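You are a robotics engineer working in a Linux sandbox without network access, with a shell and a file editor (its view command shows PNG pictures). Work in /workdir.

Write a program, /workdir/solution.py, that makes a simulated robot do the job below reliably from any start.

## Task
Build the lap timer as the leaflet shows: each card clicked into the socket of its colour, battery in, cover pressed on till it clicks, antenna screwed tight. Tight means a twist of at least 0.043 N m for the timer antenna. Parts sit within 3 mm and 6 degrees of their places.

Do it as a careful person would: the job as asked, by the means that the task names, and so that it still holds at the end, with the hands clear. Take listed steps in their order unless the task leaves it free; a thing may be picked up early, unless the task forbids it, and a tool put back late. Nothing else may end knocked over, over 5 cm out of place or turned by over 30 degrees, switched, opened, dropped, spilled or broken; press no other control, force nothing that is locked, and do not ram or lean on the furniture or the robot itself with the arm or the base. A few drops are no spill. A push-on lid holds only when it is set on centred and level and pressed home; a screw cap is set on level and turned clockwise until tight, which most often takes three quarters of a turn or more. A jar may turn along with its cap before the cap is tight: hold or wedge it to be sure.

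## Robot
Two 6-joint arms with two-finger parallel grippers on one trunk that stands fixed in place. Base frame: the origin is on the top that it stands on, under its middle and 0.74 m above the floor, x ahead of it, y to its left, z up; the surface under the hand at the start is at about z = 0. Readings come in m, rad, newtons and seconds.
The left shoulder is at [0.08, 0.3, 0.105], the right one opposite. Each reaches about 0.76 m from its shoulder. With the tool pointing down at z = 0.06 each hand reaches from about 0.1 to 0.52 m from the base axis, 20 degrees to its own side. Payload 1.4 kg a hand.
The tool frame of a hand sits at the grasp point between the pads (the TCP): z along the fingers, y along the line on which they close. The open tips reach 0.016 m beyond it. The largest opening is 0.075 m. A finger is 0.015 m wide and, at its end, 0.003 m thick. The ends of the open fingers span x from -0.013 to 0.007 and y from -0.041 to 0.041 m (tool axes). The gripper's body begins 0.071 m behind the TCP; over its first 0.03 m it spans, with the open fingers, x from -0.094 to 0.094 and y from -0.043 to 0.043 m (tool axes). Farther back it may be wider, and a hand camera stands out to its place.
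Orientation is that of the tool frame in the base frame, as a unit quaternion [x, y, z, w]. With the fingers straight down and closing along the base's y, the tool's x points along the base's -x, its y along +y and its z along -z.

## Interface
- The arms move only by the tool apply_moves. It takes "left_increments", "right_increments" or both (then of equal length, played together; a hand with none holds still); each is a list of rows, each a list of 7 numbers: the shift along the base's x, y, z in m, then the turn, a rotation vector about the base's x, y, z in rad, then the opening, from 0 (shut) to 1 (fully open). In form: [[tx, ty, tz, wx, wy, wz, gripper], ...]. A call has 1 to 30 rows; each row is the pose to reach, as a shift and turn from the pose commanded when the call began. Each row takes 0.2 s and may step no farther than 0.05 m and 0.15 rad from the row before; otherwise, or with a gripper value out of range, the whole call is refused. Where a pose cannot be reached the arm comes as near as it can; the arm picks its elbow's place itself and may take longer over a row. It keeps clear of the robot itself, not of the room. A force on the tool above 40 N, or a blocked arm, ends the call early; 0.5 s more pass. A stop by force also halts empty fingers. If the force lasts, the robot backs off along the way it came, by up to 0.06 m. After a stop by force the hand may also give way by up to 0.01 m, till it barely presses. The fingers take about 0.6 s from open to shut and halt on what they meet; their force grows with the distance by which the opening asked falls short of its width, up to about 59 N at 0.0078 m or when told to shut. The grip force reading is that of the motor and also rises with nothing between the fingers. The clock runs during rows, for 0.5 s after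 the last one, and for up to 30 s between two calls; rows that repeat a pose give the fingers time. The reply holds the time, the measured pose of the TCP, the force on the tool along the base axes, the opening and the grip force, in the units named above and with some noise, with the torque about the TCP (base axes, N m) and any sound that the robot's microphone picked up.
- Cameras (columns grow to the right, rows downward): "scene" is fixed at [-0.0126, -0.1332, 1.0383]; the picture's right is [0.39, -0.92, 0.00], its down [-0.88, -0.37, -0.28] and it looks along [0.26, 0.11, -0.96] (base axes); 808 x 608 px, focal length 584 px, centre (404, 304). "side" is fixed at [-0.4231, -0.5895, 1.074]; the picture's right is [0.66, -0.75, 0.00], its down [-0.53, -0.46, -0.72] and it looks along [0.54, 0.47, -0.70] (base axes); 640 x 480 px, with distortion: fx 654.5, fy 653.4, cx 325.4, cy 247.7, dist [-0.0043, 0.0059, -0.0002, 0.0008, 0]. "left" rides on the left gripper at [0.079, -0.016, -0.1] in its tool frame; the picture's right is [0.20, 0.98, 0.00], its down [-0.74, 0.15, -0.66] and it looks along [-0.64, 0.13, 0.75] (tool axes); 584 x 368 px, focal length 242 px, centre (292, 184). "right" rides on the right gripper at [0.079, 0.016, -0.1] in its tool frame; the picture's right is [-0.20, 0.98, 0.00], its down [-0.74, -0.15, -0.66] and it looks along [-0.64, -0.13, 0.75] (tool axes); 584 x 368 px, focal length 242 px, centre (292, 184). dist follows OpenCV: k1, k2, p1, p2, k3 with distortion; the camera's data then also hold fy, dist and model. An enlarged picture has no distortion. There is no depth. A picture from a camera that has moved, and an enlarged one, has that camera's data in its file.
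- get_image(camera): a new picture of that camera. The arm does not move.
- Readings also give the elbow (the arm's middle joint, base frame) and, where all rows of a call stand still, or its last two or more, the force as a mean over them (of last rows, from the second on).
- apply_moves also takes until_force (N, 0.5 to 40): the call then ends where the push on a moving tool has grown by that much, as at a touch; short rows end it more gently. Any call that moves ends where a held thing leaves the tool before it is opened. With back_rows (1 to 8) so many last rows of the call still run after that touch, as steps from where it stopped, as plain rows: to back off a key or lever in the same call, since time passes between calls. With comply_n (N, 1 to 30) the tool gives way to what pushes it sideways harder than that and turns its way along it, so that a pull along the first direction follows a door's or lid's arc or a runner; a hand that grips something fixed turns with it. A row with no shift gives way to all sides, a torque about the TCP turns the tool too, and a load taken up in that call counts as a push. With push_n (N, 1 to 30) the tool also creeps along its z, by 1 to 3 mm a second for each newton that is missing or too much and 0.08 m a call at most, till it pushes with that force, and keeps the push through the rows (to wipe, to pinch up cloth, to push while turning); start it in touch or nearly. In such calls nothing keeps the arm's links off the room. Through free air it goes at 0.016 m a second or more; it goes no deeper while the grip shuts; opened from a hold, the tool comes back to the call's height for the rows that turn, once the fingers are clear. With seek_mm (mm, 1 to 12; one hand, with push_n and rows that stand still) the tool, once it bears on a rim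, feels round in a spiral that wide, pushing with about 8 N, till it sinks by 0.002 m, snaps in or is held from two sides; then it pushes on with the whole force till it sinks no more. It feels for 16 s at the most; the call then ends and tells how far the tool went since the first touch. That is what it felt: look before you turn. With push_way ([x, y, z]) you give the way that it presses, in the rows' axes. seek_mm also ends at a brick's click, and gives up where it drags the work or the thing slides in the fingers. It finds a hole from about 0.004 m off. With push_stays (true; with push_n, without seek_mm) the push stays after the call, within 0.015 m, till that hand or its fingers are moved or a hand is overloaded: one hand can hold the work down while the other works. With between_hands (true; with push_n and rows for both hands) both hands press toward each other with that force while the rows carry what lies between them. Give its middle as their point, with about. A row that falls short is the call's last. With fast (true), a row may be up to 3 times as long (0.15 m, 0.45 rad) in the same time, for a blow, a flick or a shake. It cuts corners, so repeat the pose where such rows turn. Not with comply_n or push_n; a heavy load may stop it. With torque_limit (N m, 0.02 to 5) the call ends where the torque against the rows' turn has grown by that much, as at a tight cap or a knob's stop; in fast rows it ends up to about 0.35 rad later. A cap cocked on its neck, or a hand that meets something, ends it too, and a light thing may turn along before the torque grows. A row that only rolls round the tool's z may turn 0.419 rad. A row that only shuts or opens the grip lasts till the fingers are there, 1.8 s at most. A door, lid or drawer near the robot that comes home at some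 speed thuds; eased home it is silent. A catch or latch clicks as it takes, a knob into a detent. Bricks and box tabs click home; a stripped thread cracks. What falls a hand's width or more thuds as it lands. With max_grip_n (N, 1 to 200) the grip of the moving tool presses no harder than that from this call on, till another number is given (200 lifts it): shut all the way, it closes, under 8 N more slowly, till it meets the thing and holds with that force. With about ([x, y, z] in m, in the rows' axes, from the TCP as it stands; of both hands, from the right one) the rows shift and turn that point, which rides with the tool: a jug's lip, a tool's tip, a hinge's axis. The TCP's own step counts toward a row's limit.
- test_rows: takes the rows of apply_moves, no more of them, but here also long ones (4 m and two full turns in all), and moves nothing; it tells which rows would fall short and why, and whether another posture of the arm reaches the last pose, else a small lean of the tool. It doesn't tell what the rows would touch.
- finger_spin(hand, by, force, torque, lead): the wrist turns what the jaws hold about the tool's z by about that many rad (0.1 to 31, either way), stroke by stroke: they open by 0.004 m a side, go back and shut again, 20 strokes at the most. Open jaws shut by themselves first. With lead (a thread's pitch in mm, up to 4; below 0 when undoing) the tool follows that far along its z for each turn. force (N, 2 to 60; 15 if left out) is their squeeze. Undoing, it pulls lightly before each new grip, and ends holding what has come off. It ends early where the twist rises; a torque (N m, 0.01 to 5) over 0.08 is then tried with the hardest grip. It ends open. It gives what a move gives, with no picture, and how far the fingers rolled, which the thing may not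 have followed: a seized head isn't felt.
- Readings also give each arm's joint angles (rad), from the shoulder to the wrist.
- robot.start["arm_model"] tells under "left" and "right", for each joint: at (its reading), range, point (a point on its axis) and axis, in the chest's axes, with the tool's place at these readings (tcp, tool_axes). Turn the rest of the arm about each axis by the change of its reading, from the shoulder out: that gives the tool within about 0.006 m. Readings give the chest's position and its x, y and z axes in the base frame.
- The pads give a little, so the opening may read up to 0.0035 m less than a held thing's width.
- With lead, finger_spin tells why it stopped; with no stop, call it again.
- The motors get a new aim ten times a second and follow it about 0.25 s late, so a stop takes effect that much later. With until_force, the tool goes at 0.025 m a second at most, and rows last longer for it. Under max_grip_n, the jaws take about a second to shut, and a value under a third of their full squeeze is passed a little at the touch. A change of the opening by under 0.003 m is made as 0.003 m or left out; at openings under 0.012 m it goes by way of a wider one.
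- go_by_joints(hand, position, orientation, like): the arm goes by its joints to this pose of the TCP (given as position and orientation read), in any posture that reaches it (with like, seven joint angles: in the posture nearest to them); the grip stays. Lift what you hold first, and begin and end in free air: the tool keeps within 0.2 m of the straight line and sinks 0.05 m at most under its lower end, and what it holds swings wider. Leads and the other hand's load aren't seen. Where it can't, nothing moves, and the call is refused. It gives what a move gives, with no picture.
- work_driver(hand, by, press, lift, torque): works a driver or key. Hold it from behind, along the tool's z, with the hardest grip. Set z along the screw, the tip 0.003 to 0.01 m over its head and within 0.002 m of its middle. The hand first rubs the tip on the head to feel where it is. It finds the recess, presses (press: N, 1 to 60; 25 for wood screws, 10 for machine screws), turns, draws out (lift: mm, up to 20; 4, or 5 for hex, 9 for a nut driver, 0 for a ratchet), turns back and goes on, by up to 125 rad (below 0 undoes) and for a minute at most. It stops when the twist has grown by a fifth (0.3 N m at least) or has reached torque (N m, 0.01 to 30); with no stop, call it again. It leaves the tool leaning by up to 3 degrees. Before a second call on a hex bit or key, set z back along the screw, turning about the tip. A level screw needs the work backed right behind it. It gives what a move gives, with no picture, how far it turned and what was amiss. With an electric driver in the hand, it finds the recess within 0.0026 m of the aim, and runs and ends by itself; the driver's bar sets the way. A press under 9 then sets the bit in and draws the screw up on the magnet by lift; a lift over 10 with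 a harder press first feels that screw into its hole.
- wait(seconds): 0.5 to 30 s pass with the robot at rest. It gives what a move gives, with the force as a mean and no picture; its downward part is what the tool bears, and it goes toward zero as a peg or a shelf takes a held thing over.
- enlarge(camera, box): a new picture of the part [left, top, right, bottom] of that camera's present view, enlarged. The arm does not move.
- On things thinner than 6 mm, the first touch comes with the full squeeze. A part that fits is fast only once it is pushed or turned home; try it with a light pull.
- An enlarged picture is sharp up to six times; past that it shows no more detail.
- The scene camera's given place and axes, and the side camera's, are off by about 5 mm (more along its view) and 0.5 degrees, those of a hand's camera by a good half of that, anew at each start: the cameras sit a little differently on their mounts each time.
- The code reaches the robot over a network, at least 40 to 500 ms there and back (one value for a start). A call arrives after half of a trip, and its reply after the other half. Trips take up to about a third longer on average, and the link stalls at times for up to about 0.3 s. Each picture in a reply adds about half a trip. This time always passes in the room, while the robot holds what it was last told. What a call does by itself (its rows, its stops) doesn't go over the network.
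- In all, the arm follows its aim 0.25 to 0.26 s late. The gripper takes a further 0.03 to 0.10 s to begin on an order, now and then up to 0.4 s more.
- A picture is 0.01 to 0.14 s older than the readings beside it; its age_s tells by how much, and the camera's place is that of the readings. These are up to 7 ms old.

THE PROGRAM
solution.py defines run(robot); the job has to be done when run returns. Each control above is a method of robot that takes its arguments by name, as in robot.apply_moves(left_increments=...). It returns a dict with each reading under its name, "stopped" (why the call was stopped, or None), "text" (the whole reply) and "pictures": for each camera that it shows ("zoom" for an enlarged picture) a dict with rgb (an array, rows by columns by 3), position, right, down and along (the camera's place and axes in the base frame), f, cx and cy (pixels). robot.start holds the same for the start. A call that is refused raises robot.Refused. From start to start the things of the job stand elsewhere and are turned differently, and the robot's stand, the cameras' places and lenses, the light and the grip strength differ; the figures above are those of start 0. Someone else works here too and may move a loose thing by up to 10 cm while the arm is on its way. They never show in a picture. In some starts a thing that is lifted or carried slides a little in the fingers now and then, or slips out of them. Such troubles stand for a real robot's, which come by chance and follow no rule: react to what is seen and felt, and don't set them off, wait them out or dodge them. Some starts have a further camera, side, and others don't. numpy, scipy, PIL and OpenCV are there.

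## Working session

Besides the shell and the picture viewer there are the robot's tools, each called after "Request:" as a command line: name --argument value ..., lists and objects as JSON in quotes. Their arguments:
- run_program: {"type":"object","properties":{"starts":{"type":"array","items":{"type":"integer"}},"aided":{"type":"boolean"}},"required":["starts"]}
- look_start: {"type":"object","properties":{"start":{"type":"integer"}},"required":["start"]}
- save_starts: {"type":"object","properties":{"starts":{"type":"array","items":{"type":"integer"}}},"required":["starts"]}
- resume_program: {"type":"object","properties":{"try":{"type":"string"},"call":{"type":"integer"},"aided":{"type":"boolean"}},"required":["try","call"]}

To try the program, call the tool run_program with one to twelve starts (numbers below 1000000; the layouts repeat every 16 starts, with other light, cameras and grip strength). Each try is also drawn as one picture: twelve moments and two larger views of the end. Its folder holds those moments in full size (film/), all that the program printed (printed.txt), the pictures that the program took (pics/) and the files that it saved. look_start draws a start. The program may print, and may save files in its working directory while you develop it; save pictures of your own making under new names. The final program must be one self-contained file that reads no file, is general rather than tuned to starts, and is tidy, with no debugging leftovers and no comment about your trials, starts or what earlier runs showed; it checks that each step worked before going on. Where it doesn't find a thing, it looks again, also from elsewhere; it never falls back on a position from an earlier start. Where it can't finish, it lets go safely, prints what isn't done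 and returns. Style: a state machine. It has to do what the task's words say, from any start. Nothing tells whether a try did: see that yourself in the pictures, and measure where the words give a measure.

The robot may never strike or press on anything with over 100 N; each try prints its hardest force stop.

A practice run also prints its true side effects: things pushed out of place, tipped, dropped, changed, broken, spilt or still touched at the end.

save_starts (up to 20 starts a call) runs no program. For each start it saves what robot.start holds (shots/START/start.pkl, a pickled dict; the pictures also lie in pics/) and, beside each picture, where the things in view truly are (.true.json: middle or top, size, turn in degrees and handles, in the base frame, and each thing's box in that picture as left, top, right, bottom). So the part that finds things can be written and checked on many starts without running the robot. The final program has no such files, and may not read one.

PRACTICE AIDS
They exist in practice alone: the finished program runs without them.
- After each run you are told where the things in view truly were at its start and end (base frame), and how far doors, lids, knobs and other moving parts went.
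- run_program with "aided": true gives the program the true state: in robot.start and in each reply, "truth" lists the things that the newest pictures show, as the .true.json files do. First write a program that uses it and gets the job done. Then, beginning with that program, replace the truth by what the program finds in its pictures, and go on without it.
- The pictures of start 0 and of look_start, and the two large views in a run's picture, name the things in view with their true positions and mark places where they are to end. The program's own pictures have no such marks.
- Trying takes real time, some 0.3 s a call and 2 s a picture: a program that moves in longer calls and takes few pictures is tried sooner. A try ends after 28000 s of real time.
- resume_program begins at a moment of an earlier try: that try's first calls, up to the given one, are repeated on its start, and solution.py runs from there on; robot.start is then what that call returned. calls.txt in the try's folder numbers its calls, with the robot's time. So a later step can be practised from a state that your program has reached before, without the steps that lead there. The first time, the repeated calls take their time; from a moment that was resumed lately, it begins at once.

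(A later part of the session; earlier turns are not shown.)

```bash
cd /workdir; cat src/p3*.py src/p4*.py
```

```text
# ------------------------------------------------------------------------------------------ things

CARD_COLOURS = ('red', 'yellow', 'green', 'blue', 'white')
SOCKET_TOP = 20.6
STUD_X = -109.5


def socket_x(colour):
    return -66.8 + 26 * CARD_COLOURS.index(colour)


def half_width(colour):
    return 18.5 if colour == 'white' else 15


def walls(x, y, z, thickness, paint, radius):
    """Four walls round the opening x by y."""
    long = (x[0] - thickness, x[1] + thickness)
    return [box(*spans, z, paint, radius) for spans in (
        (long, (y, y + thickness)), (long, (-y, -y - thickness)),
        ((x[0], long[0]), (-y, y)), ((x[1], long[1]), (-y, y)))]


def timer_shape():
    """The fixed base. Its x runs from the antenna's stud to the battery bay."""
    solids = [box((-130.4, 130.4), (-37.8, 37.8), (0, 4), 'grey', .3),
              box((-84.8, 103.1), (-22.1, 22.1), (4, 11), 'board', outlined=False),
              box((-121.8, -89.6), (-15.8, 15.8), (4, 7.3), 'black', .5),
              box((107.8, 121.8), (-15.8, 15.8), (4, 7.3), 'black', .5),
              lathe([(7.7, 7.8), (7.7, 17.4)], 'black', .5, STUD_X),
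              lathe([(5, 17.9), (5, 21)], 'gold', x=STUD_X, outlined=False),
              lathe([(3, 21), (3, 26)], 'gold', x=STUD_X, outlined=False)]
    solids += walls((-84.8, 103.1), 22.1, (4, 16.5), 4.8, 'black', .8)
    solids += walls((-84.8, 103.1), 22.1, (11, SOCKET_TOP), 1.7, 'black', .3)
    for colour in CARD_COLOURS:
        x, y = socket_x(colour), half_width(colour) + .1
        solids.append(box((x - 5.1, x + 5.1), (-y, y), (11, SOCKET_TOP), colour, .5))
    for end, inward in ((52.2, 1), (99.1, -1)):
        solids.append(box((end, end - 2 * inward), (-14.6, 14.6), (11, 19.7), 'black', .2))
        solids += [box((end, end + 12 * inward), (12.6 * s, 14.6 * s), (11, 19.7), 'black', .2) for s in (1, -1)]
    return Shape(solids)


def rig_shape():
    """The thrust rig of the next job: a yellow guard over a dark plate."""
    ring = [(66 * np.cos(a), 66 * np.sin(a)) for a in np.arange(17) * np.pi / 8]
    bars = [Solid([(x * k, y * k, z) for x, y in pair for k in (.94, 1.05) for z in (2, 8)], 'yellow', outlined=False)
            for pair in zip(ring, ring[1:])]
    return Shape(bars + [box((-72, 72), (-104, 104), (-100, -94), 'black', outlined=False)])


def yaws(step, span=360):
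    return [turn(Z, angle * DEG) for angle in np.arange(0, span, step)]


class Thing:
    """Something on the bench. Blocks are boxes (x, y, z spans) that the hands must keep out of; it rests
    in one of the attitudes with its origin at the height."""

    def __init__(self, name, shape, blocks, attitudes, height, cell):
        self.name, self.shape, self.attitudes = name, shape, attitudes
        self.blocks, self.height, self.cell = np.array(blocks, float) * MM, height * MM, cell * MM
        self.size = 2 * np.linalg.norm(shape.corners, axis=1).max()
        self.pose = None


class Part(Thing):
    """A thing to be fitted. Seats are its equally good final poses on the timer, which it first touches when
    it is engage mm short of them. The fingertips reach bite mm below its top and squeeze with so many newtons."""

    def __init__(self, kind, *thing, seats, engage, bite, squeeze):
        super().__init__(*thing)
        self.kind, self.seats, self.engage, self.bite, self.squeeze = kind, seats, engage, bite, squeeze
        self.fitted = False
        self.low, self.high = self.blocks[:, :, 0].min(0), self.blocks[:, :, 1].max(0)


def make_card(colour):
    """The card's x points to its connector and its z out of a labelled face."""
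    y, label = half_width(colour), 'black' if colour == 'white' else 'grey'
    shape = Shape([box((-13.5, 13.5), (-y, y), (-5.5, 5.5), colour, 1.3),
                   box((-3.5, 10.4), (4 - y, y - 4), (5.3, 5.7), label),
                   box((-3.5, 10.4), (4 - y, y - 4), (-5.3, -5.7), label),
                   box((13.5, 20.9), (3 - y, y - 3), (-2, 2), 'green' if colour != 'green' else 'gold', outlined=False)])
    blocks = [((-13.5, 13.5), (-y, y), (-5.5, 5.5)), ((13.5, 20.9), (3 - y, y - 3), (-2, 2))]
    return Part('card', f'{colour} card', shape, blocks, yaws(15), 5.5, 2, engage=7.4, bite=9.5, squeeze=30,
                seats=[shift(socket_x(colour), 0, SOCKET_TOP + 13.5) @ turn(Y, 90 * DEG)])


def make_battery():
    shape = Shape([box((-23, 23), (-12, 12), (-11, 11), 'purple', 2),
                   box((-7, 7), (-12.2, 12.2), (-11.2, 11.2), 'white', 0)])
    return Part('battery', 'battery', shape, [((-23, 23), (-12, 12), (-11, 11))], yaws(15, 180), 11, 2.5,
                engage=8.7, bite=11, squeeze=35, seats=[shift(75.65, 0, 22) @ yaw for yaw in yaws(180)])


def make_cover():
    vents = [box((x - 1.5, x + 1.5), (-16, 16), (18.3, 18.7), 'black') for k in range(6) for x in (51.5 + 7 * k, -51.5 - 7 * k)]
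    shape = Shape([box((-99, 99), (-27, 27), (-18.5, 18.5), 'orange', 1)] + vents)
    return Part('cover', 'cover', shape, [((-99, 99), (-27, 27), (-18.5, 18.5))], yaws(5, 180), 18.5, 4,
                engage=4.1, bite=22, squeeze=30, seats=[shift(9.1, 0, 35) @ yaw for yaw in yaws(180)])


def make_antenna():
    shape = Shape([lathe([(2.55, 19), (8.3, 25)], 'black'), lathe([(5.8, 24.5), (5.8, 38.5)], 'black', 2.5),
                   lathe([(2.55, -26), (2.55, 19)], 'black'),
                   lathe([(6.2, -40.5), (6.2, -28.5)], 'gold', .5), lathe([(6, -28), (3, -25)], 'gold')])
    return Part('antenna', 'antenna', shape, [((-8.3, 8.3), (-8.3, 8.3), (-41, 41))], [np.eye(4)], 45, 1.5,
                engage=5, bite=17, squeeze=25, seats=[shift(STUD_X, 0, 62) @ yaw for yaw in yaws(20)])


def make_timer():
    blocks = [((-130.4, 130.4), (-37.8, 37.8), (0, 4)), ((-122, 122), (-15.8, 15.8), (4, 7.3)),
              ((-89.6, 107.8), (-26.9, 26.9), (4, SOCKET_TOP)), ((STUD_X - 8.2, STUD_X + 8.2), (-8.2, 8.2), (4, 26))]
    return Thing('timer', timer_shape(), blocks, yaws(5, 180), 0, 5)


def make_holder():
    blocks = [((-112, 112), (-26, 26), (0, 4)), ((-100, 100), (-19, 19), (4, 13))]
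    return Thing('holder', Shape([box((-112.3, 112.3), (-25.7, 25.7), (0, 4), 'grey', .5)]), blocks, yaws(5, 180), 0, 5)


def make_rig():
    blocks = [((-74, 74), (-106, 106), (-100, -70)), ((-70, 70), (-94, 94), (-70, 24))]
    return Thing('thrust rig', rig_shape(), blocks, [np.eye(4)], 100, 4)


def make_leaflet():
    """A sheet that leans back from its foot. Its block stands steeper than it does."""
    lean = turn(Y, 20 * DEG)
    sheet = Solid([(x + k, y, z) for x, z in ((0, 0), (50, 110)) for y in (-210, 210) for k in (0, 2)], 'grey', outlined=False)
    return Thing('leaflet', Shape([Solid(sheet.corners / MM @ lean[:3, :3], 'grey', outlined=False)]),
                 [((0, 200), (-215, 215), (0, 290))], [turn(Z, a * DEG) @ lean for a in range(-12, 13, 3)], 0, 8)


def finger_solids(width):
    """Both fingers in the tool frame, for an opening in metres."""
    levels = [(14.7, -5.3, 7.5, 0, 3), (-10, -24.3, 8.3, 0, 6.4), (-40, -53, 9.2, 2.5, 17.5), (-68, -88, 11, 4, 30)]
    solids = []
    for side in (1, -1):
        rings = [[(x, side * (width / 2 / MM + y), z) for x, y in ((back, inner), (front, inner), (front - 1, outer), (back / 2, outer))]
                 for z, back, front, inner, outer in levels]
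        solids += [Solid(rings[k] + rings[k + 1], 'black', outlined=k < 2) for k in range(3)]
    return solids


def hand_shape(width):
    return Shape(finger_solids(width) + [box((-90, 8), (-55, 55), (-200, -68), 'black', outlined=False)])


# -------------------------------------------------------------------------------------------- arms

LIMITS = np.array([(-2.583, 3.019), (-1.536, 2.059), (.035, 3.054), (-1.536, 1.536), (.035, 3.107), (-2.059, 2.059)])
STICTION = np.array([4, 10, 9, 4, 6, 6]) * 1e-3  # how far each joint trails its aim, rad
REST = np.array([-.8, -.6, 1.9, 1.2, 1.57, 0])
FULL_OPENING = 75 * MM
TIPS = 16  # mm from the tool's origin to the fingertips
ROBOT_BLOCKS = np.array([((-52, 52), (-52, 52), (0, 60)), ((-25, 25), (-25, 25), (0, 900))]
                        + [((20, 100), (y - 100, y + 100), (0, 20)) for y in (300, -300)]
                        + [((20, 100), (y - 40, y + 40), (0, 140)) for y in (300, -300)]) * MM


class Trouble(Exception):
    """A step did not work out."""


def hand_balls(width, sign):
    """Balls (x, y, z, radius) that fill the hand, in the tool frame."""
    balls = [(x, y * max(25, width / 2 / MM + 8), -86, 22) for x in (-75, -45, -15) for y in (-1, 0, 1)]
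    balls += [(-44, 0, -125, 38), (-44, 0, -170, 38),
              (92, -16 * sign, -106, 22), (55, -10 * sign, -108, 14), (22, -5 * sign, -108, 14)]
    for z in (14.5, 9, 3, -4, -12, -22, -34, -50):
        back, front, thick = (np.interp(z, (-68, -40, -10, 14.5), edge)
                              for edge in ((-88, -53, -24.3, -6), (11, 9.2, 8.3, 7.5), (28, 17, 6.4, 3)))
        balls += [(x, side * (width / MM + thick) / 2, z, thick / 2) for side in (1, -1)
                  for x in np.linspace(back + thick / 2, front - thick / 2, 4)]
    return np.array(balls) * MM


def surface(thing):
    """Points all over a thing's blocks, in its own frame."""
    return np.array([point for spans in thing.blocks for point in itertools.product(
        *(np.linspace(*span, 2 + int(np.ptp(span) / (20 * MM))) for span in spans))])


def gap_to_blocks(points, things):
    """How far each point is from the nearest of the things and from the robot's stand."""
    gaps = np.full(points.shape[:-1], np.inf)
    for pose, blocks in [(np.eye(4), ROBOT_BLOCKS)] + [(thing.pose, thing.blocks) for thing in things]:
        local = carry(inv(pose), points)
        for block in blocks:
            outside = np.abs(local - block.mean(1)) - np.ptp(block, axis=1) / 2
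            gaps = np.minimum(gaps, np.linalg.norm(np.maximum(outside, 0), axis=-1) + np.minimum(outside.max(-1), 0))
    return gaps


class Arm:
    """One arm. Joint angles are in terms of its readings; poses are true ones, through the calibration."""

    def __init__(self, robot, side, things):
        self.robot, self.side, self.things = robot, side, things
        self.sign = 1 if side == 'left' else -1
        self.other = None
        self.offsets = np.zeros(6)
        self.held, self.in_hand, self.held_width = None, None, 0
        self.read(robot.start)
        self.mount = inv(self.forward(self.joints)) @ camera_pose(robot.start['pictures'][side])
        self.aim, self.opening, self.adrift = self.joints, FULL_OPENING, True

    # Kinematics

    def links(self, q):
        q = np.moveaxis(q, -1, 0)
        upper = shift(60, 300 * self.sign, 105) @ turn(Z, -self.sign * q[0]) @ shift(20) @ turn(Y, q[1])
        fore = upper @ shift(z=264) @ turn(Y, q[2])
        wrist = fore @ shift(-60, 0, 245) @ turn(Y, q[3])
        cuff = wrist @ shift(z=73.9) @ turn(X, -self.sign * (q[4] - np.pi / 2))
        return fore, wrist, cuff @ turn(Z, -self.sign * q[5]) @ shift(44, 0, 166.3)

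    def forward(self, q):
        return self.links(q)[-1]

    def inverse(self, pose):
        cuff = pose[:3, 3] - pose[:3, :3] @ (44 * MM, 0, 166.3 * MM) - (.06, .3 * self.sign, .105)
        swing = np.arctan2(cuff[Y], cuff[X])
        axes = turn(Z, -swing) @ pose
        pitch, yaw = np.arctan2(axes[X, Z], axes[Z, Z]) % (2 * np.pi), np.arcsin(np.clip(-axes[Y, Z], -1, 1))
        axes = turn(X, -yaw) @ turn(Y, -pitch) @ axes
        out, up = np.hypot(*cuff[:2]) - .02 - .0739 * np.sin(pitch), cuff[Z] - .0739 * np.cos(pitch)
        upper, fore = .264, np.hypot(.06, .245)
        cosine = (out ** 2 + up ** 2 - upper ** 2 - fore ** 2) / (2 * upper * fore)
        bend = np.arccos(np.clip(cosine, -1, 1))
        shoulder = np.arctan2(out, up) - np.arctan2(fore * np.sin(bend), upper + fore * np.cos(bend))
        elbow = bend + np.arctan2(.06, .245) if cosine < .97 else np.nan
        return np.array([-self.sign * swing, shoulder, elbow, pitch - shoulder - elbow,
                         np.pi / 2 - self.sign * yaw, -self.sign * np.arctan2(axes[Y, X], axes[X, X])])

    def solve(self, poses, spare=.05):
        """Joint angles for true poses, or None if one is out of reach."""
        found = []
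        for pose in poses:
            found.append(self.inverse(pose) - self.offsets)
            if not self.spare(found[-1]) >= spare:
                return None
        return np.array(found)

    @staticmethod
    def spare(q):
        return np.minimum(q - LIMITS[:, 0], LIMITS[:, 1] - q).min()

    @property
    def tool(self):
        return self.forward(self.joints + self.offsets)

    # Keeping clear

    def balls(self, qs, opening=None):
        """Centres, for each posture, and radii of balls that fill the arm and what it holds."""
        fore, wrist, tool = self.links(np.atleast_2d(qs) + self.offsets)
        hand = hand_balls(opening or max(self.opening, self.width), self.sign)
        load = carry(self.in_hand, surface(self.held)) if self.held else np.zeros((0, 3))
        centres = [carry(tool, np.vstack([hand[:, :3], load])), carry(wrist, [(0, 0, 0), (0, 0, .074)]),
                   carry(fore, [(0, 0, 0)] + [(-.06, 0, z) for z in (.04, .09, .14, .19)])]
        return np.concatenate(centres, 1), np.r_[hand[:, 3], np.zeros(len(load)), np.full(7, .042)]

    def clearance(self, qs, opening=None, ignore=(), alone=False):
        """The least gap over some postures. The bench counts as lying a little deeper than it does."""
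        centres, radii = self.balls(qs, opening)
        things = [thing for thing in self.things
                  if thing.pose is not None and thing not in (self.held, self.other.held, *ignore)]
        gaps = np.minimum(gap_to_blocks(centres, things), centres[..., Z] + 4 * MM)
        if not alone:
            gaps = np.minimum(gaps, self.other.gap_to(centres, self.other.joints))
        return (gaps - radii).min()

    def gap_to(self, points, q):
        centres, radii = self.balls(q)
        squares = np.sum(points ** 2, -1)[..., None] - 2 * points @ centres[0].T + np.sum(centres[0] ** 2, -1)
        return (np.sqrt(np.maximum(squares, 0)) - radii).min(-1)

    def spaced(self, way, step, angle=.12):
        """Postures along a chain of them, at most a step and an angle of the tool apart."""
        postures = []
        for a, b in zip(way, way[1:]):
            shares = np.linspace(0, 1, 25)
            tools = self.forward(a + shares[:, None] * (b - a))
            lengths = np.linalg.norm(np.diff(tools[:, :3, 3], axis=0), axis=1) / step
            angles = np.linalg.norm(np.diff(tools[:, :3, :3], axis=0), axis=(1, 2)) / np.sqrt(2) / angle
            effort = np.r_[0, np.cumsum(np.max([lengths, angles, np.full(24, np.abs(b - a).max() / 24 / .15)], 0) + 1e-6)]
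            marks = np.linspace(0, effort[-1], int(effort[-1]) + 2)[1:]
            postures += list(a + np.interp(marks, effort, shares)[:, None] * (b - a))
        return np.array(postures)

    def route(self, goal):
        """A chain of postures to the goal that keeps clear of everything known."""
        start, rng = self.joints, np.random.default_rng(0)
        need = min(18 * MM, self.clearance(start) - MM, self.clearance(goal) - MM)
        if self.clearance(goal) < MM:
            raise Trouble(f'the {self.side} hand has no room where it should go')
        for attempt in range(600):
            shares = [[]] + [[.5], [.05], [.95], [.1, .9], [.3, .7]] * 120
            spread = .05 + attempt / 900
            bias = np.array([0, -1, 0, 0, 0, 0]) * spread
            stops = [np.clip(start + share * (goal - start) + bias + rng.normal(0, spread, 6) * (.7, .6, .6, .6, .4, .4),
                             LIMITS[:, 0] + .05, LIMITS[:, 1] - .05) for share in shares[attempt]]
            way = [start, *stops, goal]
            if all(self.clearance(self.spaced(way, *fineness)) >= need for fineness in ((.06, .5), (.01, .1))):
                return way
        raise Trouble(f'no free way for the {self.side} hand')

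    # Moving

    def read(self, reply):
        self.reply = reply
        pose = frame(Rotation.from_quat(reply[f'{self.side}_orientation']).as_matrix(), reply[f'{self.side}_position'])
        self.joints, self.width = self.inverse(pose), reply[f'{self.side}_width']

    def take(self, reply, freely=True):
        """Takes in a reply. Unless the arm ran freely, its aim is no longer known exactly."""
        self.read(reply)
        if not freely or reply['stopped']:
            self.aim, self.adrift = self.joints, True
        if self.held and self.opening == 0 and self.width < min(self.held_width - 5 * MM, self.held_width / 2):
            part, self.held = self.held, None
            raise Trouble(f'the {part.name} slipped from the {self.side} hand')

    def play(self, qs, **options):
        """Runs through postures as rows. Tells why it stopped early, if it did."""
        for first in range(0, len(qs), 30):
            origin, batch = self.forward(self.aim), np.array(qs[first:first + 30])
            rows = [[*(pose[:3, 3] - origin[:3, 3]).tolist(),
                     *Rotation.from_matrix(pose[:3, :3] @ origin[:3, :3].T).as_rotvec().tolist(),
                     float(min(self.opening / FULL_OPENING, 1))] for pose in self.forward(batch)]
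            reply = self.robot.apply_moves(**{f'{self.side}_increments': rows}, **options)
            self.aim = batch[-1]
            self.take(reply, freely='push_n' not in options)
            if reply['stopped']:
                return reply['stopped']
        return None

    def grip(self, opening, **options):
        self.opening = opening
        self.play([self.aim] * (7 if opening == 0 else 2), **options)

    def jump(self, q):
        """Goes straight by the joints, which also makes the aim known again."""
        pose = self.forward(q)
        self.take(self.robot.go_by_joints(hand=self.side, position=pose[:3, 3].tolist(), like=np.insert(q, 2, 0).tolist(),
                                          orientation=Rotation.from_matrix(pose[:3, :3]).as_quat().tolist()))
        self.aim, self.adrift = q, False

    def travel(self, goal):
        """Goes to a posture through free air."""
        for _ in range(2):
            if self.adrift:
                self.jump(np.clip(self.joints, LIMITS[:, 0] + .02, LIMITS[:, 1] - .02))
            stopped = self.play(self.spaced([self.aim] + self.route(goal)[1:], .025 if self.held else .04))
            if stopped:
                raise Trouble(f'the {self.side} arm was stopped: {stopped}')
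            if np.abs(self.joints - goal).max() < .05:
                return
            self.adrift = True
        raise Trouble(f'the {self.side} arm did not get where it should')

    def rest(self, swing=REST[0]):
        """Folds up out of the way."""
        goal = np.r_[swing, REST[1:]]
        if np.abs(self.joints - goal).max() > .05:
            self.travel(goal)

    def line(self, target, step):
        start = self.tool
        distance, angle = apart(start, target)
        count = int(max(distance / step, angle / .08)) + 1
        qs = self.solve([blend(start, target, k / count) for k in range(1, count + 1)], spare=.005)
        if qs is None:
            raise Trouble(f'the {self.side} hand cannot reach')
        return qs

    def glide(self, target, step=8 * MM, **options):
        """Goes straight to a pose, each joint's aim running ahead by what its friction holds back."""
        qs = self.line(target, step)
        way, lead = qs[-1] - self.joints, self.aim - self.joints
        wanted = np.where(lead * np.sign(way) > .6 * STICTION, np.clip(lead, -2 * STICTION, 2 * STICTION),
                          .8 * STICTION * np.sign(way))
        qs = np.where(np.abs(way) > .0015, qs + wanted, qs - way + .3 * np.clip(lead, -STICTION, STICTION))
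        return self.play(list(self.spaced([self.aim, qs[0]], .04)) + list(qs[1:]), **options)

    def settle(self, target, tolerance=MM, point=np.eye(4), step=8 * MM):
        """Glides until the readings put a point of the tool within the tolerance."""
        for _ in range(10):
            distance, angle = apart(self.tool @ point, target @ point)
            if distance < tolerance and angle < tolerance / (60 * MM):
                return
            stopped = self.glide(target, step)
            if stopped:
                raise Trouble(f'the {self.side} hand was stopped: {stopped}')
            tolerance *= 1.05
```

```bash
cd /workdir; cat src/p5*.py src/p6*.py
```

```text
# -------------------------------------------------------------------------------------------- eyes

BENCH_AREA = ((-.06, -.48), (.58, .56))
NOTHING = Fit(None, 0., 0)


class Camera:
    """A fixed camera, or the one on an arm."""

    def __init__(self, robot, name, arm=None):
        self.robot, self.name, self.arm = robot, name, arm
        self.sample = robot.start['pictures'][name]
        self.gains = white_balance([self.sample])
        self.correction = np.eye(4)

    @property
    def pose(self):
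        return self.arm.tool @ self.arm.mount if self.arm else self.correction @ camera_pose(self.sample)

    def look(self, points=None):
        """A view of all that the camera sees, or one enlarged on some points."""
        size = np.array(self.sample['rgb'].shape[1::-1])
        middle, half = size / 2, size / 2
        if points is not None:
            seen = carry(inv(self.pose), points)
            pixels = self.sample['f'] * seen[:, :2] / np.maximum(seen[:, 2:], 10 * MM) + (self.sample['cx'], self.sample['cy'])
            low, high = np.clip([pixels.min(0), pixels.max(0)], 0, size)
            half = size / 2 * max(((high - low) / size).max(), 1 / 6)
            middle = np.clip((low + high) / 2, half, size - half)
        reply = self.robot.enlarge(camera=self.name, box=[int(round(k)) for k in (*(middle - half), *(middle + half))])
        screens = []
        if self.arm:
            self.arm.read(reply)
            screens = [(hand_shape(arm.width), inv(self.pose) @ arm.tool, margin * MM)
                       for arm, margin in ((self.arm, 1), (self.arm.other, 3))]
        return View(reply['pictures']['zoom'], self.gains, self.pose, screens)


def surroundings(thing, pose, margin):
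    """Points that frame a thing with a margin."""
    return (carry(pose, thing.shape.corners)[:, None] + margin * np.vstack([np.eye(3)[:2], -np.eye(3)[:2]])).reshape(-1, 3)


def vantages(arm, point, distances, bearings=(-180, 180), elevations=(35, 85), count=50):
    """Free postures in which the arm's camera has a point in view beyond its fingertips."""
    rng, found = np.random.default_rng(1), []
    for _ in range(8000):
        ray = turn(Z, rng.uniform(*bearings) * DEG) @ turn(Y, -(90 + rng.uniform(*elevations)) * DEG)
        camera = frame(origin=point) @ ray @ turn(Z, rng.uniform(-np.pi, np.pi)) @ frame(origin=(0, 0, -rng.uniform(*distances)))
        tool = camera @ turn(X, -rng.uniform(18, 26) * DEG) @ inv(arm.mount)
        qs = arm.solve([tool], spare=.15) if tool[Z, Z] < -.3 else None
        if qs is not None and arm.clearance(qs) > 30 * MM:
            found.append(qs[0])
            if len(found) == count:
                break
    return found


class Eyes:
    """Finds and measures things, and calibrates the arms on the timer's base."""

    def __init__(self, robot, arms, timer, things):
        self.arms, self.timer, self.things = arms, timer, things
        self.fixed = [Camera(robot, name) for name in ('scene', 'side') if name in robot.start['pictures']]
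        self.on = {arm: Camera(robot, arm.side, arm) for arm in arms}

    # Finding

    def examine(self, camera, thing, guess, slack):
        """Looks closely for a thing that rests within the slack of a guess."""
        view = camera.look(surroundings(thing, guess, slack + 6 * MM))
        found = search(view, thing.shape, (guess[:2, 3] - slack, guess[:2, 3] + slack), thing.height, thing.attitudes, thing.cell / 2)
        if not found:
            return NOTHING
        rough = found[0][1]
        depth = 2 + 8 * np.linalg.norm(view.pose[:3, 3] - rough[:3, 3])
        reaches = np.geomspace(1.8 * thing.cell / MM, .8, 7)
        poses = [rough, rough @ turn(Z, np.pi)] if thing is self.timer else [rough]
        best = max((fit([view], thing.shape, pose, (10, 10, depth, .5, .5, 10), reaches) for pose in poses), key=lambda f: f.quality)
        if isinstance(thing, Part):
            leaning = fit([view], thing.shape, best.pose, (10, 10, depth, 10, 10, 10), reaches)
            if leaning.pose[Z, Z] < np.cos(4 * DEG) and leaning.quality > best.quality + .03:
                best = leaning
        if not camera.arm and best.support:
            eye, pose = view.pose[:3, 3], best.pose.copy()
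            height = thing.height + thing.size / 2 * np.sqrt(max(1 - pose[Z, Z] ** 2, 0)) * .6
            pose[:3, 3] = eye + (pose[:3, 3] - eye) * (height - eye[Z]) / (pose[Z, 3] - eye[Z])
            best = best._replace(pose=pose)
        return best if best.support > 25 else NOTHING

    def spot(self, camera, view, thing):
        """Tries the likeliest places in a wide view. Tells whether the thing was found."""
        best, enough = NOTHING, .4 if thing is self.timer else .6
        for _, guess in search(view, thing.shape, BENCH_AREA, thing.height, thing.attitudes, thing.cell, 5, .4 * thing.size):
            best = max(best, self.examine(camera, thing, guess, 3 * thing.cell), key=lambda f: f.quality)
            if best.quality > enough + .15:
                break
        if best.quality > enough:
            thing.pose = best.pose
        return best.quality > enough

    def outlooks(self, thorough):
        """Gives one camera after another, moving the arms so that each sees something new."""
        for swing in (REST[0], .3):
            for arm in self.arms:
                arm.rest(swing)
            yield from self.fixed
        for arm in self.arms if thorough else ():
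            arm.other.rest()
            for x, y in itertools.product((.12, .38), (.05, .3, .45)):
                for q in vantages(arm, (x, y * arm.sign, 0), (.25, .32), elevations=(55, 90), count=1):
                    arm.travel(q)
                    yield self.on[arm]

    def find(self, things, thorough=True):
        """Looks for things until all are found. Gives those that are not."""
        for camera in self.outlooks(thorough):
            view = camera.look()
            things = [thing for thing in things if not self.spot(camera, view, thing)]
            if not things:
                break
        return things

    def find_obstacles(self):
        """Adds the thrust rig and the leaflets to the things."""
        view = self.fixed[0].look()
        for make, region, count, least in ((make_rig, ((.1, -.6), (.5, .6)), 1, .08), (make_leaflet, ((.35, -.7), (.7, .5)), 2, .15)):
            kind = make()
            for score, pose in search(view, kind.shape, region, kind.height, kind.attitudes, kind.cell, count, .35):
                if score > least:
                    self.things.append(make())
                    self.things[-1].pose = pose

    # Calibrating

    def find_fingers(self, arm):
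        """Corrects where the hand's camera sits by the outline of the open fingers."""
        camera = self.on[arm]
        close = camera.look(carry(arm.tool, [(0, y, z) for y in (-.055, .055) for z in (-.035, .025)]))
        views = [View(camera.sample, camera.gains, arm.mount), close]
        close.pose, close.screens = arm.mount, []
        result = fit(views, Shape(finger_solids(FULL_OPENING)), np.eye(4), (3, 3, 3, .25, .25, .25), (6, 5, 4, 3, 2, 1.5, 1, 1))
        if result.quality > .4:
            arm.mount = inv(result.pose) @ arm.mount

    def calibrate(self):
        """Shows the timer to each hand from varied postures, and solves for the errors of joints and cameras."""
        first, sightings, mounts = self.timer.pose, [], {arm: arm.mount for arm in self.arms}
        for arm in self.arms:
            arm.other.rest()
            choice = vantages(arm, first[:3, 3], (.2, .28 if arm.sign > 0 else .38))
            chosen = []
            while choice and len(chosen) < 7:
                novelty = [min([np.linalg.norm(q - used) for used in chosen], default=-np.linalg.norm(q - arm.joints)) for q in choice]
                chosen.append(choice.pop(int(np.argmax(novelty))))
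            for k in range(len(chosen)):
                arm.travel(chosen.pop(int(np.argmin([np.linalg.norm(q - arm.joints) for q in chosen]))))
                if k == 0:
                    self.find_fingers(arm)
                    mounts[arm] = arm.mount
                seen = self.sight_timer(self.on[arm])
                if seen is not None:
                    sightings.append((arm, arm.joints, seen))
                    self.adjust(first, mounts, sightings)
            if sum(sighting[0] is arm for sighting in sightings) < 3:
                raise Trouble(f'the {arm.side} camera hardly sees the timer')
        correction = self.fixed[0].correction = levelled(self.timer.pose, 0) @ inv(levelled(first, 0))
        for thing in self.things:
            if thing is not self.timer and thing.pose is not None:
                thing.pose = correction @ thing.pose

    def sight_timer(self, camera):
        """The timer's pose in a hand camera that is not calibrated yet, or None."""
        timer, middle = self.timer, self.timer.pose[:2, 3]
        view = camera.look(surroundings(timer, timer.pose, 25 * MM))
        attitudes = [frame(timer.pose[:3, :3]) @ turn(Z, angle * DEG) for angle in range(-8, 9, 2)]
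        guesses = [timer.pose] + [pose for _, pose in search(view, timer.shape, (middle - .05, middle + .05), 0, attitudes, 2.5 * MM)]
        best = max((fit([view], timer.shape, guess, (20, 20, 20, 4, 4, 4), (8, 7, 6, 4, 3, 2, 1.5, 1, 1)) for guess in guesses),
                   key=lambda f: f.quality)
        return inv(view.pose) @ best.pose if best.quality > .45 and best.support > 150 else None

    def adjust(self, first, mounts, sightings):
        doubts = np.r_[.01, .01, .0007, .001, .001, .02, np.tile(np.repeat([.03, .0006, .005], (6, 3, 3)), 2)]

        def misfits(scaled):
            x = scaled * doubts
            self.timer.pose = levelled(first, 0) @ twist(x[:6])
            for arm, errors in zip(self.arms, x[6:].reshape(2, 12)):
                arm.offsets, arm.mount = errors[:6], twist(errors[6:]) @ mounts[arm]
            return np.concatenate([scaled] + [
                untwist(inv(self.timer.pose) @ arm.forward(q + arm.offsets) @ arm.mount @ seen)
                / (np.repeat([.8 * MM, .25 * DEG], 3) * np.linalg.norm(seen[:3, 3]) / .22) for arm, q, seen in sightings])

        misfits(least_squares(misfits, np.zeros(len(doubts)), loss='soft_l1', f_scale=2, xtol=1e-4, ftol=1e-4).x)

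    # Measuring

    def measure_held(self, arm, views=None, doubt=3):
        """Brings up to date how a part sits in the fingers, which centre it along the line they close on."""
        part, guess = arm.held, arm.tool @ arm.in_hand
        views = views or [self.on[arm].look(surroundings(part, guess, 8 * MM))]
        closing = np.abs(arm.in_hand[Y, :3]) > .7
        result = fit(views, part.shape, guess, np.r_[np.where(closing, .7, doubt), np.where(closing, 6, 1.5)], (6, 5, 4, 3, 2, 1.2, .8, .8))
        if result.quality > .4 and result.support > 20:
            arm.in_hand = inv(arm.tool) @ result.pose
        return result

    def anchored(self, arm, points, others):
        """A hand's view of the timer, moved so that the timer shows where it is known to be; and that move."""
        view = self.on[arm].look(points)
        result = fit([view], self.timer.shape, self.timer.pose, (2, 2, 2, .4, .4, .4), (4, 3, 2, 1.2, .8, .8), others)
        move = self.timer.pose @ inv(result.pose) if result.quality > .3 and result.support > 30 else np.eye(4)
        view.pose = move @ view.pose
        return view, move

    def measure_at_timer(self, part, guess, freedom):
        """Fits a part near the timer as both hands see it. Also gives how the left hand's view had to be moved."""
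        fitted = [(thing.shape, thing.pose) for thing in self.things if getattr(thing, 'fitted', False) and thing is not part]
        seat = self.timer.pose @ part.seats[0]
        points = np.vstack([surroundings(part, guess, 10 * MM), surroundings(part, shift(z=-15) @ seat, 25 * MM)])
        views, moves = zip(*(self.anchored(arm, points, fitted + [(part.shape, guess)]) for arm in self.arms))
        result = fit(views, part.shape, moves[0] @ guess, freedom, (6, 5, 4, 3, 2, 1.2, .8, .8), fitted + [(self.timer.shape, self.timer.pose)])
        return result, moves[0]


# ------------------------------------------------------------------------------------------- plans

DOWN = turn(Y, np.pi)
HOVER = 40  # mm above a grip from which the hand looks and comes down
FACE_GRIP = frame(np.array([(0, -1, 0), (0, 0, -1), (1, 0, 0)]).T, (-13.5 * MM, -MM, 0))  # the left tool on a card
MEETING = frame(Rotation.from_rotvec((.50, .41, -.41)).as_matrix(), (.31, .02, 0))  # a card that both hands reach well
STANDOFF = 45  # mm between the hands before and after a card changes over

# Tool is where the hand closes, on a part of that width; direct tells that the part need not be laid down again.
Grip = namedtuple('Grip', 'score arm tool in_hand width opening direct')


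def stroke(pose, heights):
    return [shift(z=height) @ pose for height in heights]


def lead_in(part):
    """How high above its seat a part is carried in, mm."""
    return 25 if part.kind == 'antenna' else 48


class Planner:
    """Chooses grips and places that the arms reach without touching anything else."""

    def __init__(self, left, right, timer, things):
        self.left, self.right, self.timer, self.things = left, right, timer, things

    def seat_for(self, part, in_hand):
        """The seat that the left hand reaches best with a part held like this, or None."""
        options = []
        for seat in part.seats:
            tool = self.timer.pose @ seat @ inv(in_hand)
            qs = self.left.solve(stroke(tool, (-3, lead_in(part))), spare=.04)
            if qs is not None and (part.kind != 'antenna' or tool[:3, X] @ self.timer.pose[:3, X] < .3):
                options.append((-np.abs(qs[:, 5]).max(), seat))
        return self.timer.pose @ max(options, key=lambda option: option[0])[1] if options else None

    def is_direct(self, arm, part, in_hand):
        upright, across = -in_hand[Z, Z], abs(in_hand[Y, Y]) > .9
        if part.kind == 'card':
            return arm is self.right and across and abs(upright) > .8 and in_hand[X, X] < -.8 and in_hand[Z, X] < .1
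        square = upright > (.999 if part.kind == 'antenna' else .95) and (across or part.kind == 'antenna')
        return arm is self.left and square and abs(in_hand[X, 3]) < 12 * MM and self.seat_for(part, in_hand) is not None

    @staticmethod
    def tool_poses(part, pose, plain):
        """Ways to close on a resting part from above: (cost, tool, the part's pose once held, width)."""
        level = levelled(pose, pose[Z, 3])
        leans = apart(level, pose)[1] > 4 * DEG
        up = np.abs(level[Z, :3]).argmax()
        low, high = part.blocks[0].T
        bite = min(part.bite * MM, high[up] - low[up] - 1.5 * MM)
        slides = {'card': (4.5,), 'cover': (0,) if plain else (0, -30, 30)}.get(part.kind, (0,))
        for base, yaw in itertools.product((pose, level) if leans else (level,), yaws(20 if part.kind == 'antenna' else 90)):
            axes = base[:3, :3] @ level[:3, :3].T @ (turn(Z, heading(level, up)) @ yaw @ DOWN)[:3, :3]
            closing = np.abs(axes[:, Y] @ base[:3, :3]).argmax()
            width = (part.high - part.low)[closing]
            if width > FULL_OPENING - 12 * MM:
                continue
            for slide, tilt, rise in itertools.product(slides, (0,) if plain else (0, -12, 12, -24, 24, -34, 34), (0,) if plain else (0, 2, 4)):
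                middle = (part.low + part.high) / 2
                if closing != X and up != X:
                    middle[X] = slide * MM
                pad = frame(axes, carry(base, middle)) @ turn(Y, tilt * DEG)
                reach = max(6.7 * np.cos(tilt * DEG) + 6.5 * abs(np.sin(tilt * DEG)), TIPS - 9) * MM
                lift = (part.high - part.low)[up] / 2 - bite + reach + rise * MM
                tool = frame(origin=-lift * axes[:, Z]) @ pad @ shift(-1, 0, -9)
                cost = .04 * abs(tilt) + .6 * rise + .03 * abs(slide) + .7 * (closing == X and part.kind != 'antenna') + leans * (base is level)
                yield cost, tool, base, width

    def grips(self, part, pose, arms, plain=False, direct_only=False):
        found = []
        for cost, tool, base, width in self.tool_poses(part, pose, plain):
            for arm in arms:
                qs = arm.solve(stroke(tool, (0, 8, 20, HOVER)))
                direct = qs is not None and self.is_direct(arm, part, inv(tool) @ base)
                if qs is None or direct_only and not direct:
                    continue
                for gap, extra in ((7 * MM, 0), (3.5 * MM, 1)):
                    room = arm.clearance(qs, width + 2 * gap, ignore=[part], alone=True) / MM
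                    room = min(room, arm.clearance(qs[-1], width + 2 * gap, ignore=[part], alone=True) / MM / 3)
                    if room > .5:
                        score = min(room, 5) + min(arm.spare(qs), .2) * 5 - cost - extra + 4 * direct * (room > 1.2)
                        found.append(Grip(score, arm, tool, inv(tool) @ base, width, width + 2 * gap, direct))
                    if room > 4:
                        break
        return found

    def best_grip(self, part):
        """The best grip, with a leaning toward one that a hand is already over."""
        def merit(grip):
            distance, angle = apart(grip.arm.tool, shift(z=HOVER) @ grip.tool)
            return grip.score + (distance < 30 * MM and angle < 20 * DEG)

        grips = self.grips(part, part.pose, (self.left, self.right))
        if not grips:
            raise Trouble(f'no hand can get at the {part.name}')
        return max(grips, key=merit)

    def free_place(self, arm):
        """Where the arm can set down what it holds so that it can be taken up directly: the tool's pose."""
        part, rng, options = arm.held, np.random.default_rng(2), []
        others = [thing for thing in self.things if thing.pose is not None and thing is not part]
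        resting = levelled(part.pose, 0)
        resting[:3, 3] = 0, 0, -carry(frame(resting[:3, :3]), surface(part))[:, Z].min()
        for attempt in range(3000):
            place = frame(origin=(rng.uniform(.1, .42), rng.uniform(-.2, .2), 0))
            pose = place @ turn(Z, rng.uniform(-np.pi, np.pi)) @ resting
            tool = pose @ inv(arm.in_hand)
            room = gap_to_blocks(carry(pose, surface(part)), others).min()
            qs = arm.solve(stroke(tool, (0, 15, HOVER)), spare=.1) if room > 10 * MM else None
            if qs is None or arm.clearance(qs[1:], alone=True) < 8 * MM:
                continue
            grips = self.grips(part, pose, (self.left, self.right), plain=True, direct_only=True)
            merit = max((grip.score for grip in grips), default=-20 * abs(place[Y, 3]))
            options.append((merit + 50 * min(room, .04) - 2 * apart(pose, part.pose)[0], tool))
            if len(options) > 150 or len(options) > 40 and max(option[0] for option in options) > 10:
                break
        if not options:
            raise Trouble(f'no place to lay the {part.name} down')
        return max(options, key=lambda option: option[0])[1]

    def meeting(self):
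        """Postures of the right and the left arm for passing the card that the right hand holds."""
        left, right, rng, options = self.left, self.right, np.random.default_rng(3), []
        for _ in range(1500):
            card = shift(*rng.uniform((-60, -70, 65), (40, 70, 130))) @ MEETING @ twist(np.r_[0, 0, 0, rng.normal(0, .25, 3)])
            giving, taking = card @ inv(right.in_hand), card @ FACE_GRIP
            rights = right.solve([giving, giving @ shift(z=-STANDOFF)], spare=.1)
            lefts = left.solve([taking @ shift(z=-STANDOFF), taking], spare=.1)
            if rights is None or lefts is None or min(right.clearance(rights, alone=True), left.clearance(lefts, alone=True)) < 18 * MM:
                continue
            options.append((min(right.spare(rights), left.spare(lefts), .3) - 3 * card[Z, 3], rights[0], lefts[0]))
            if len(options) == 60:
                break
        if not options:
            raise Trouble('no room for the hands to meet')
        return max(options, key=lambda option: option[0])[1:]

    def lookout(self, seat, left_postures):
        """A posture from which the right camera sees a seat from the battery's end, or None."""
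        bearing = heading(self.timer.pose, Z) / DEG
        found = vantages(self.right, seat[:3, 3], (.18, .45), (bearing - 35, bearing + 35), (28, 42), count=80)
        found = [q for q in found if (self.right.gap_to(self.left.balls(left_postures)[0], q) - self.left.balls(left_postures)[1]).min() > 30 * MM]
        return min(found, key=lambda q: apart(self.right.forward(q) @ self.right.mount, seat)[0], default=None)
```

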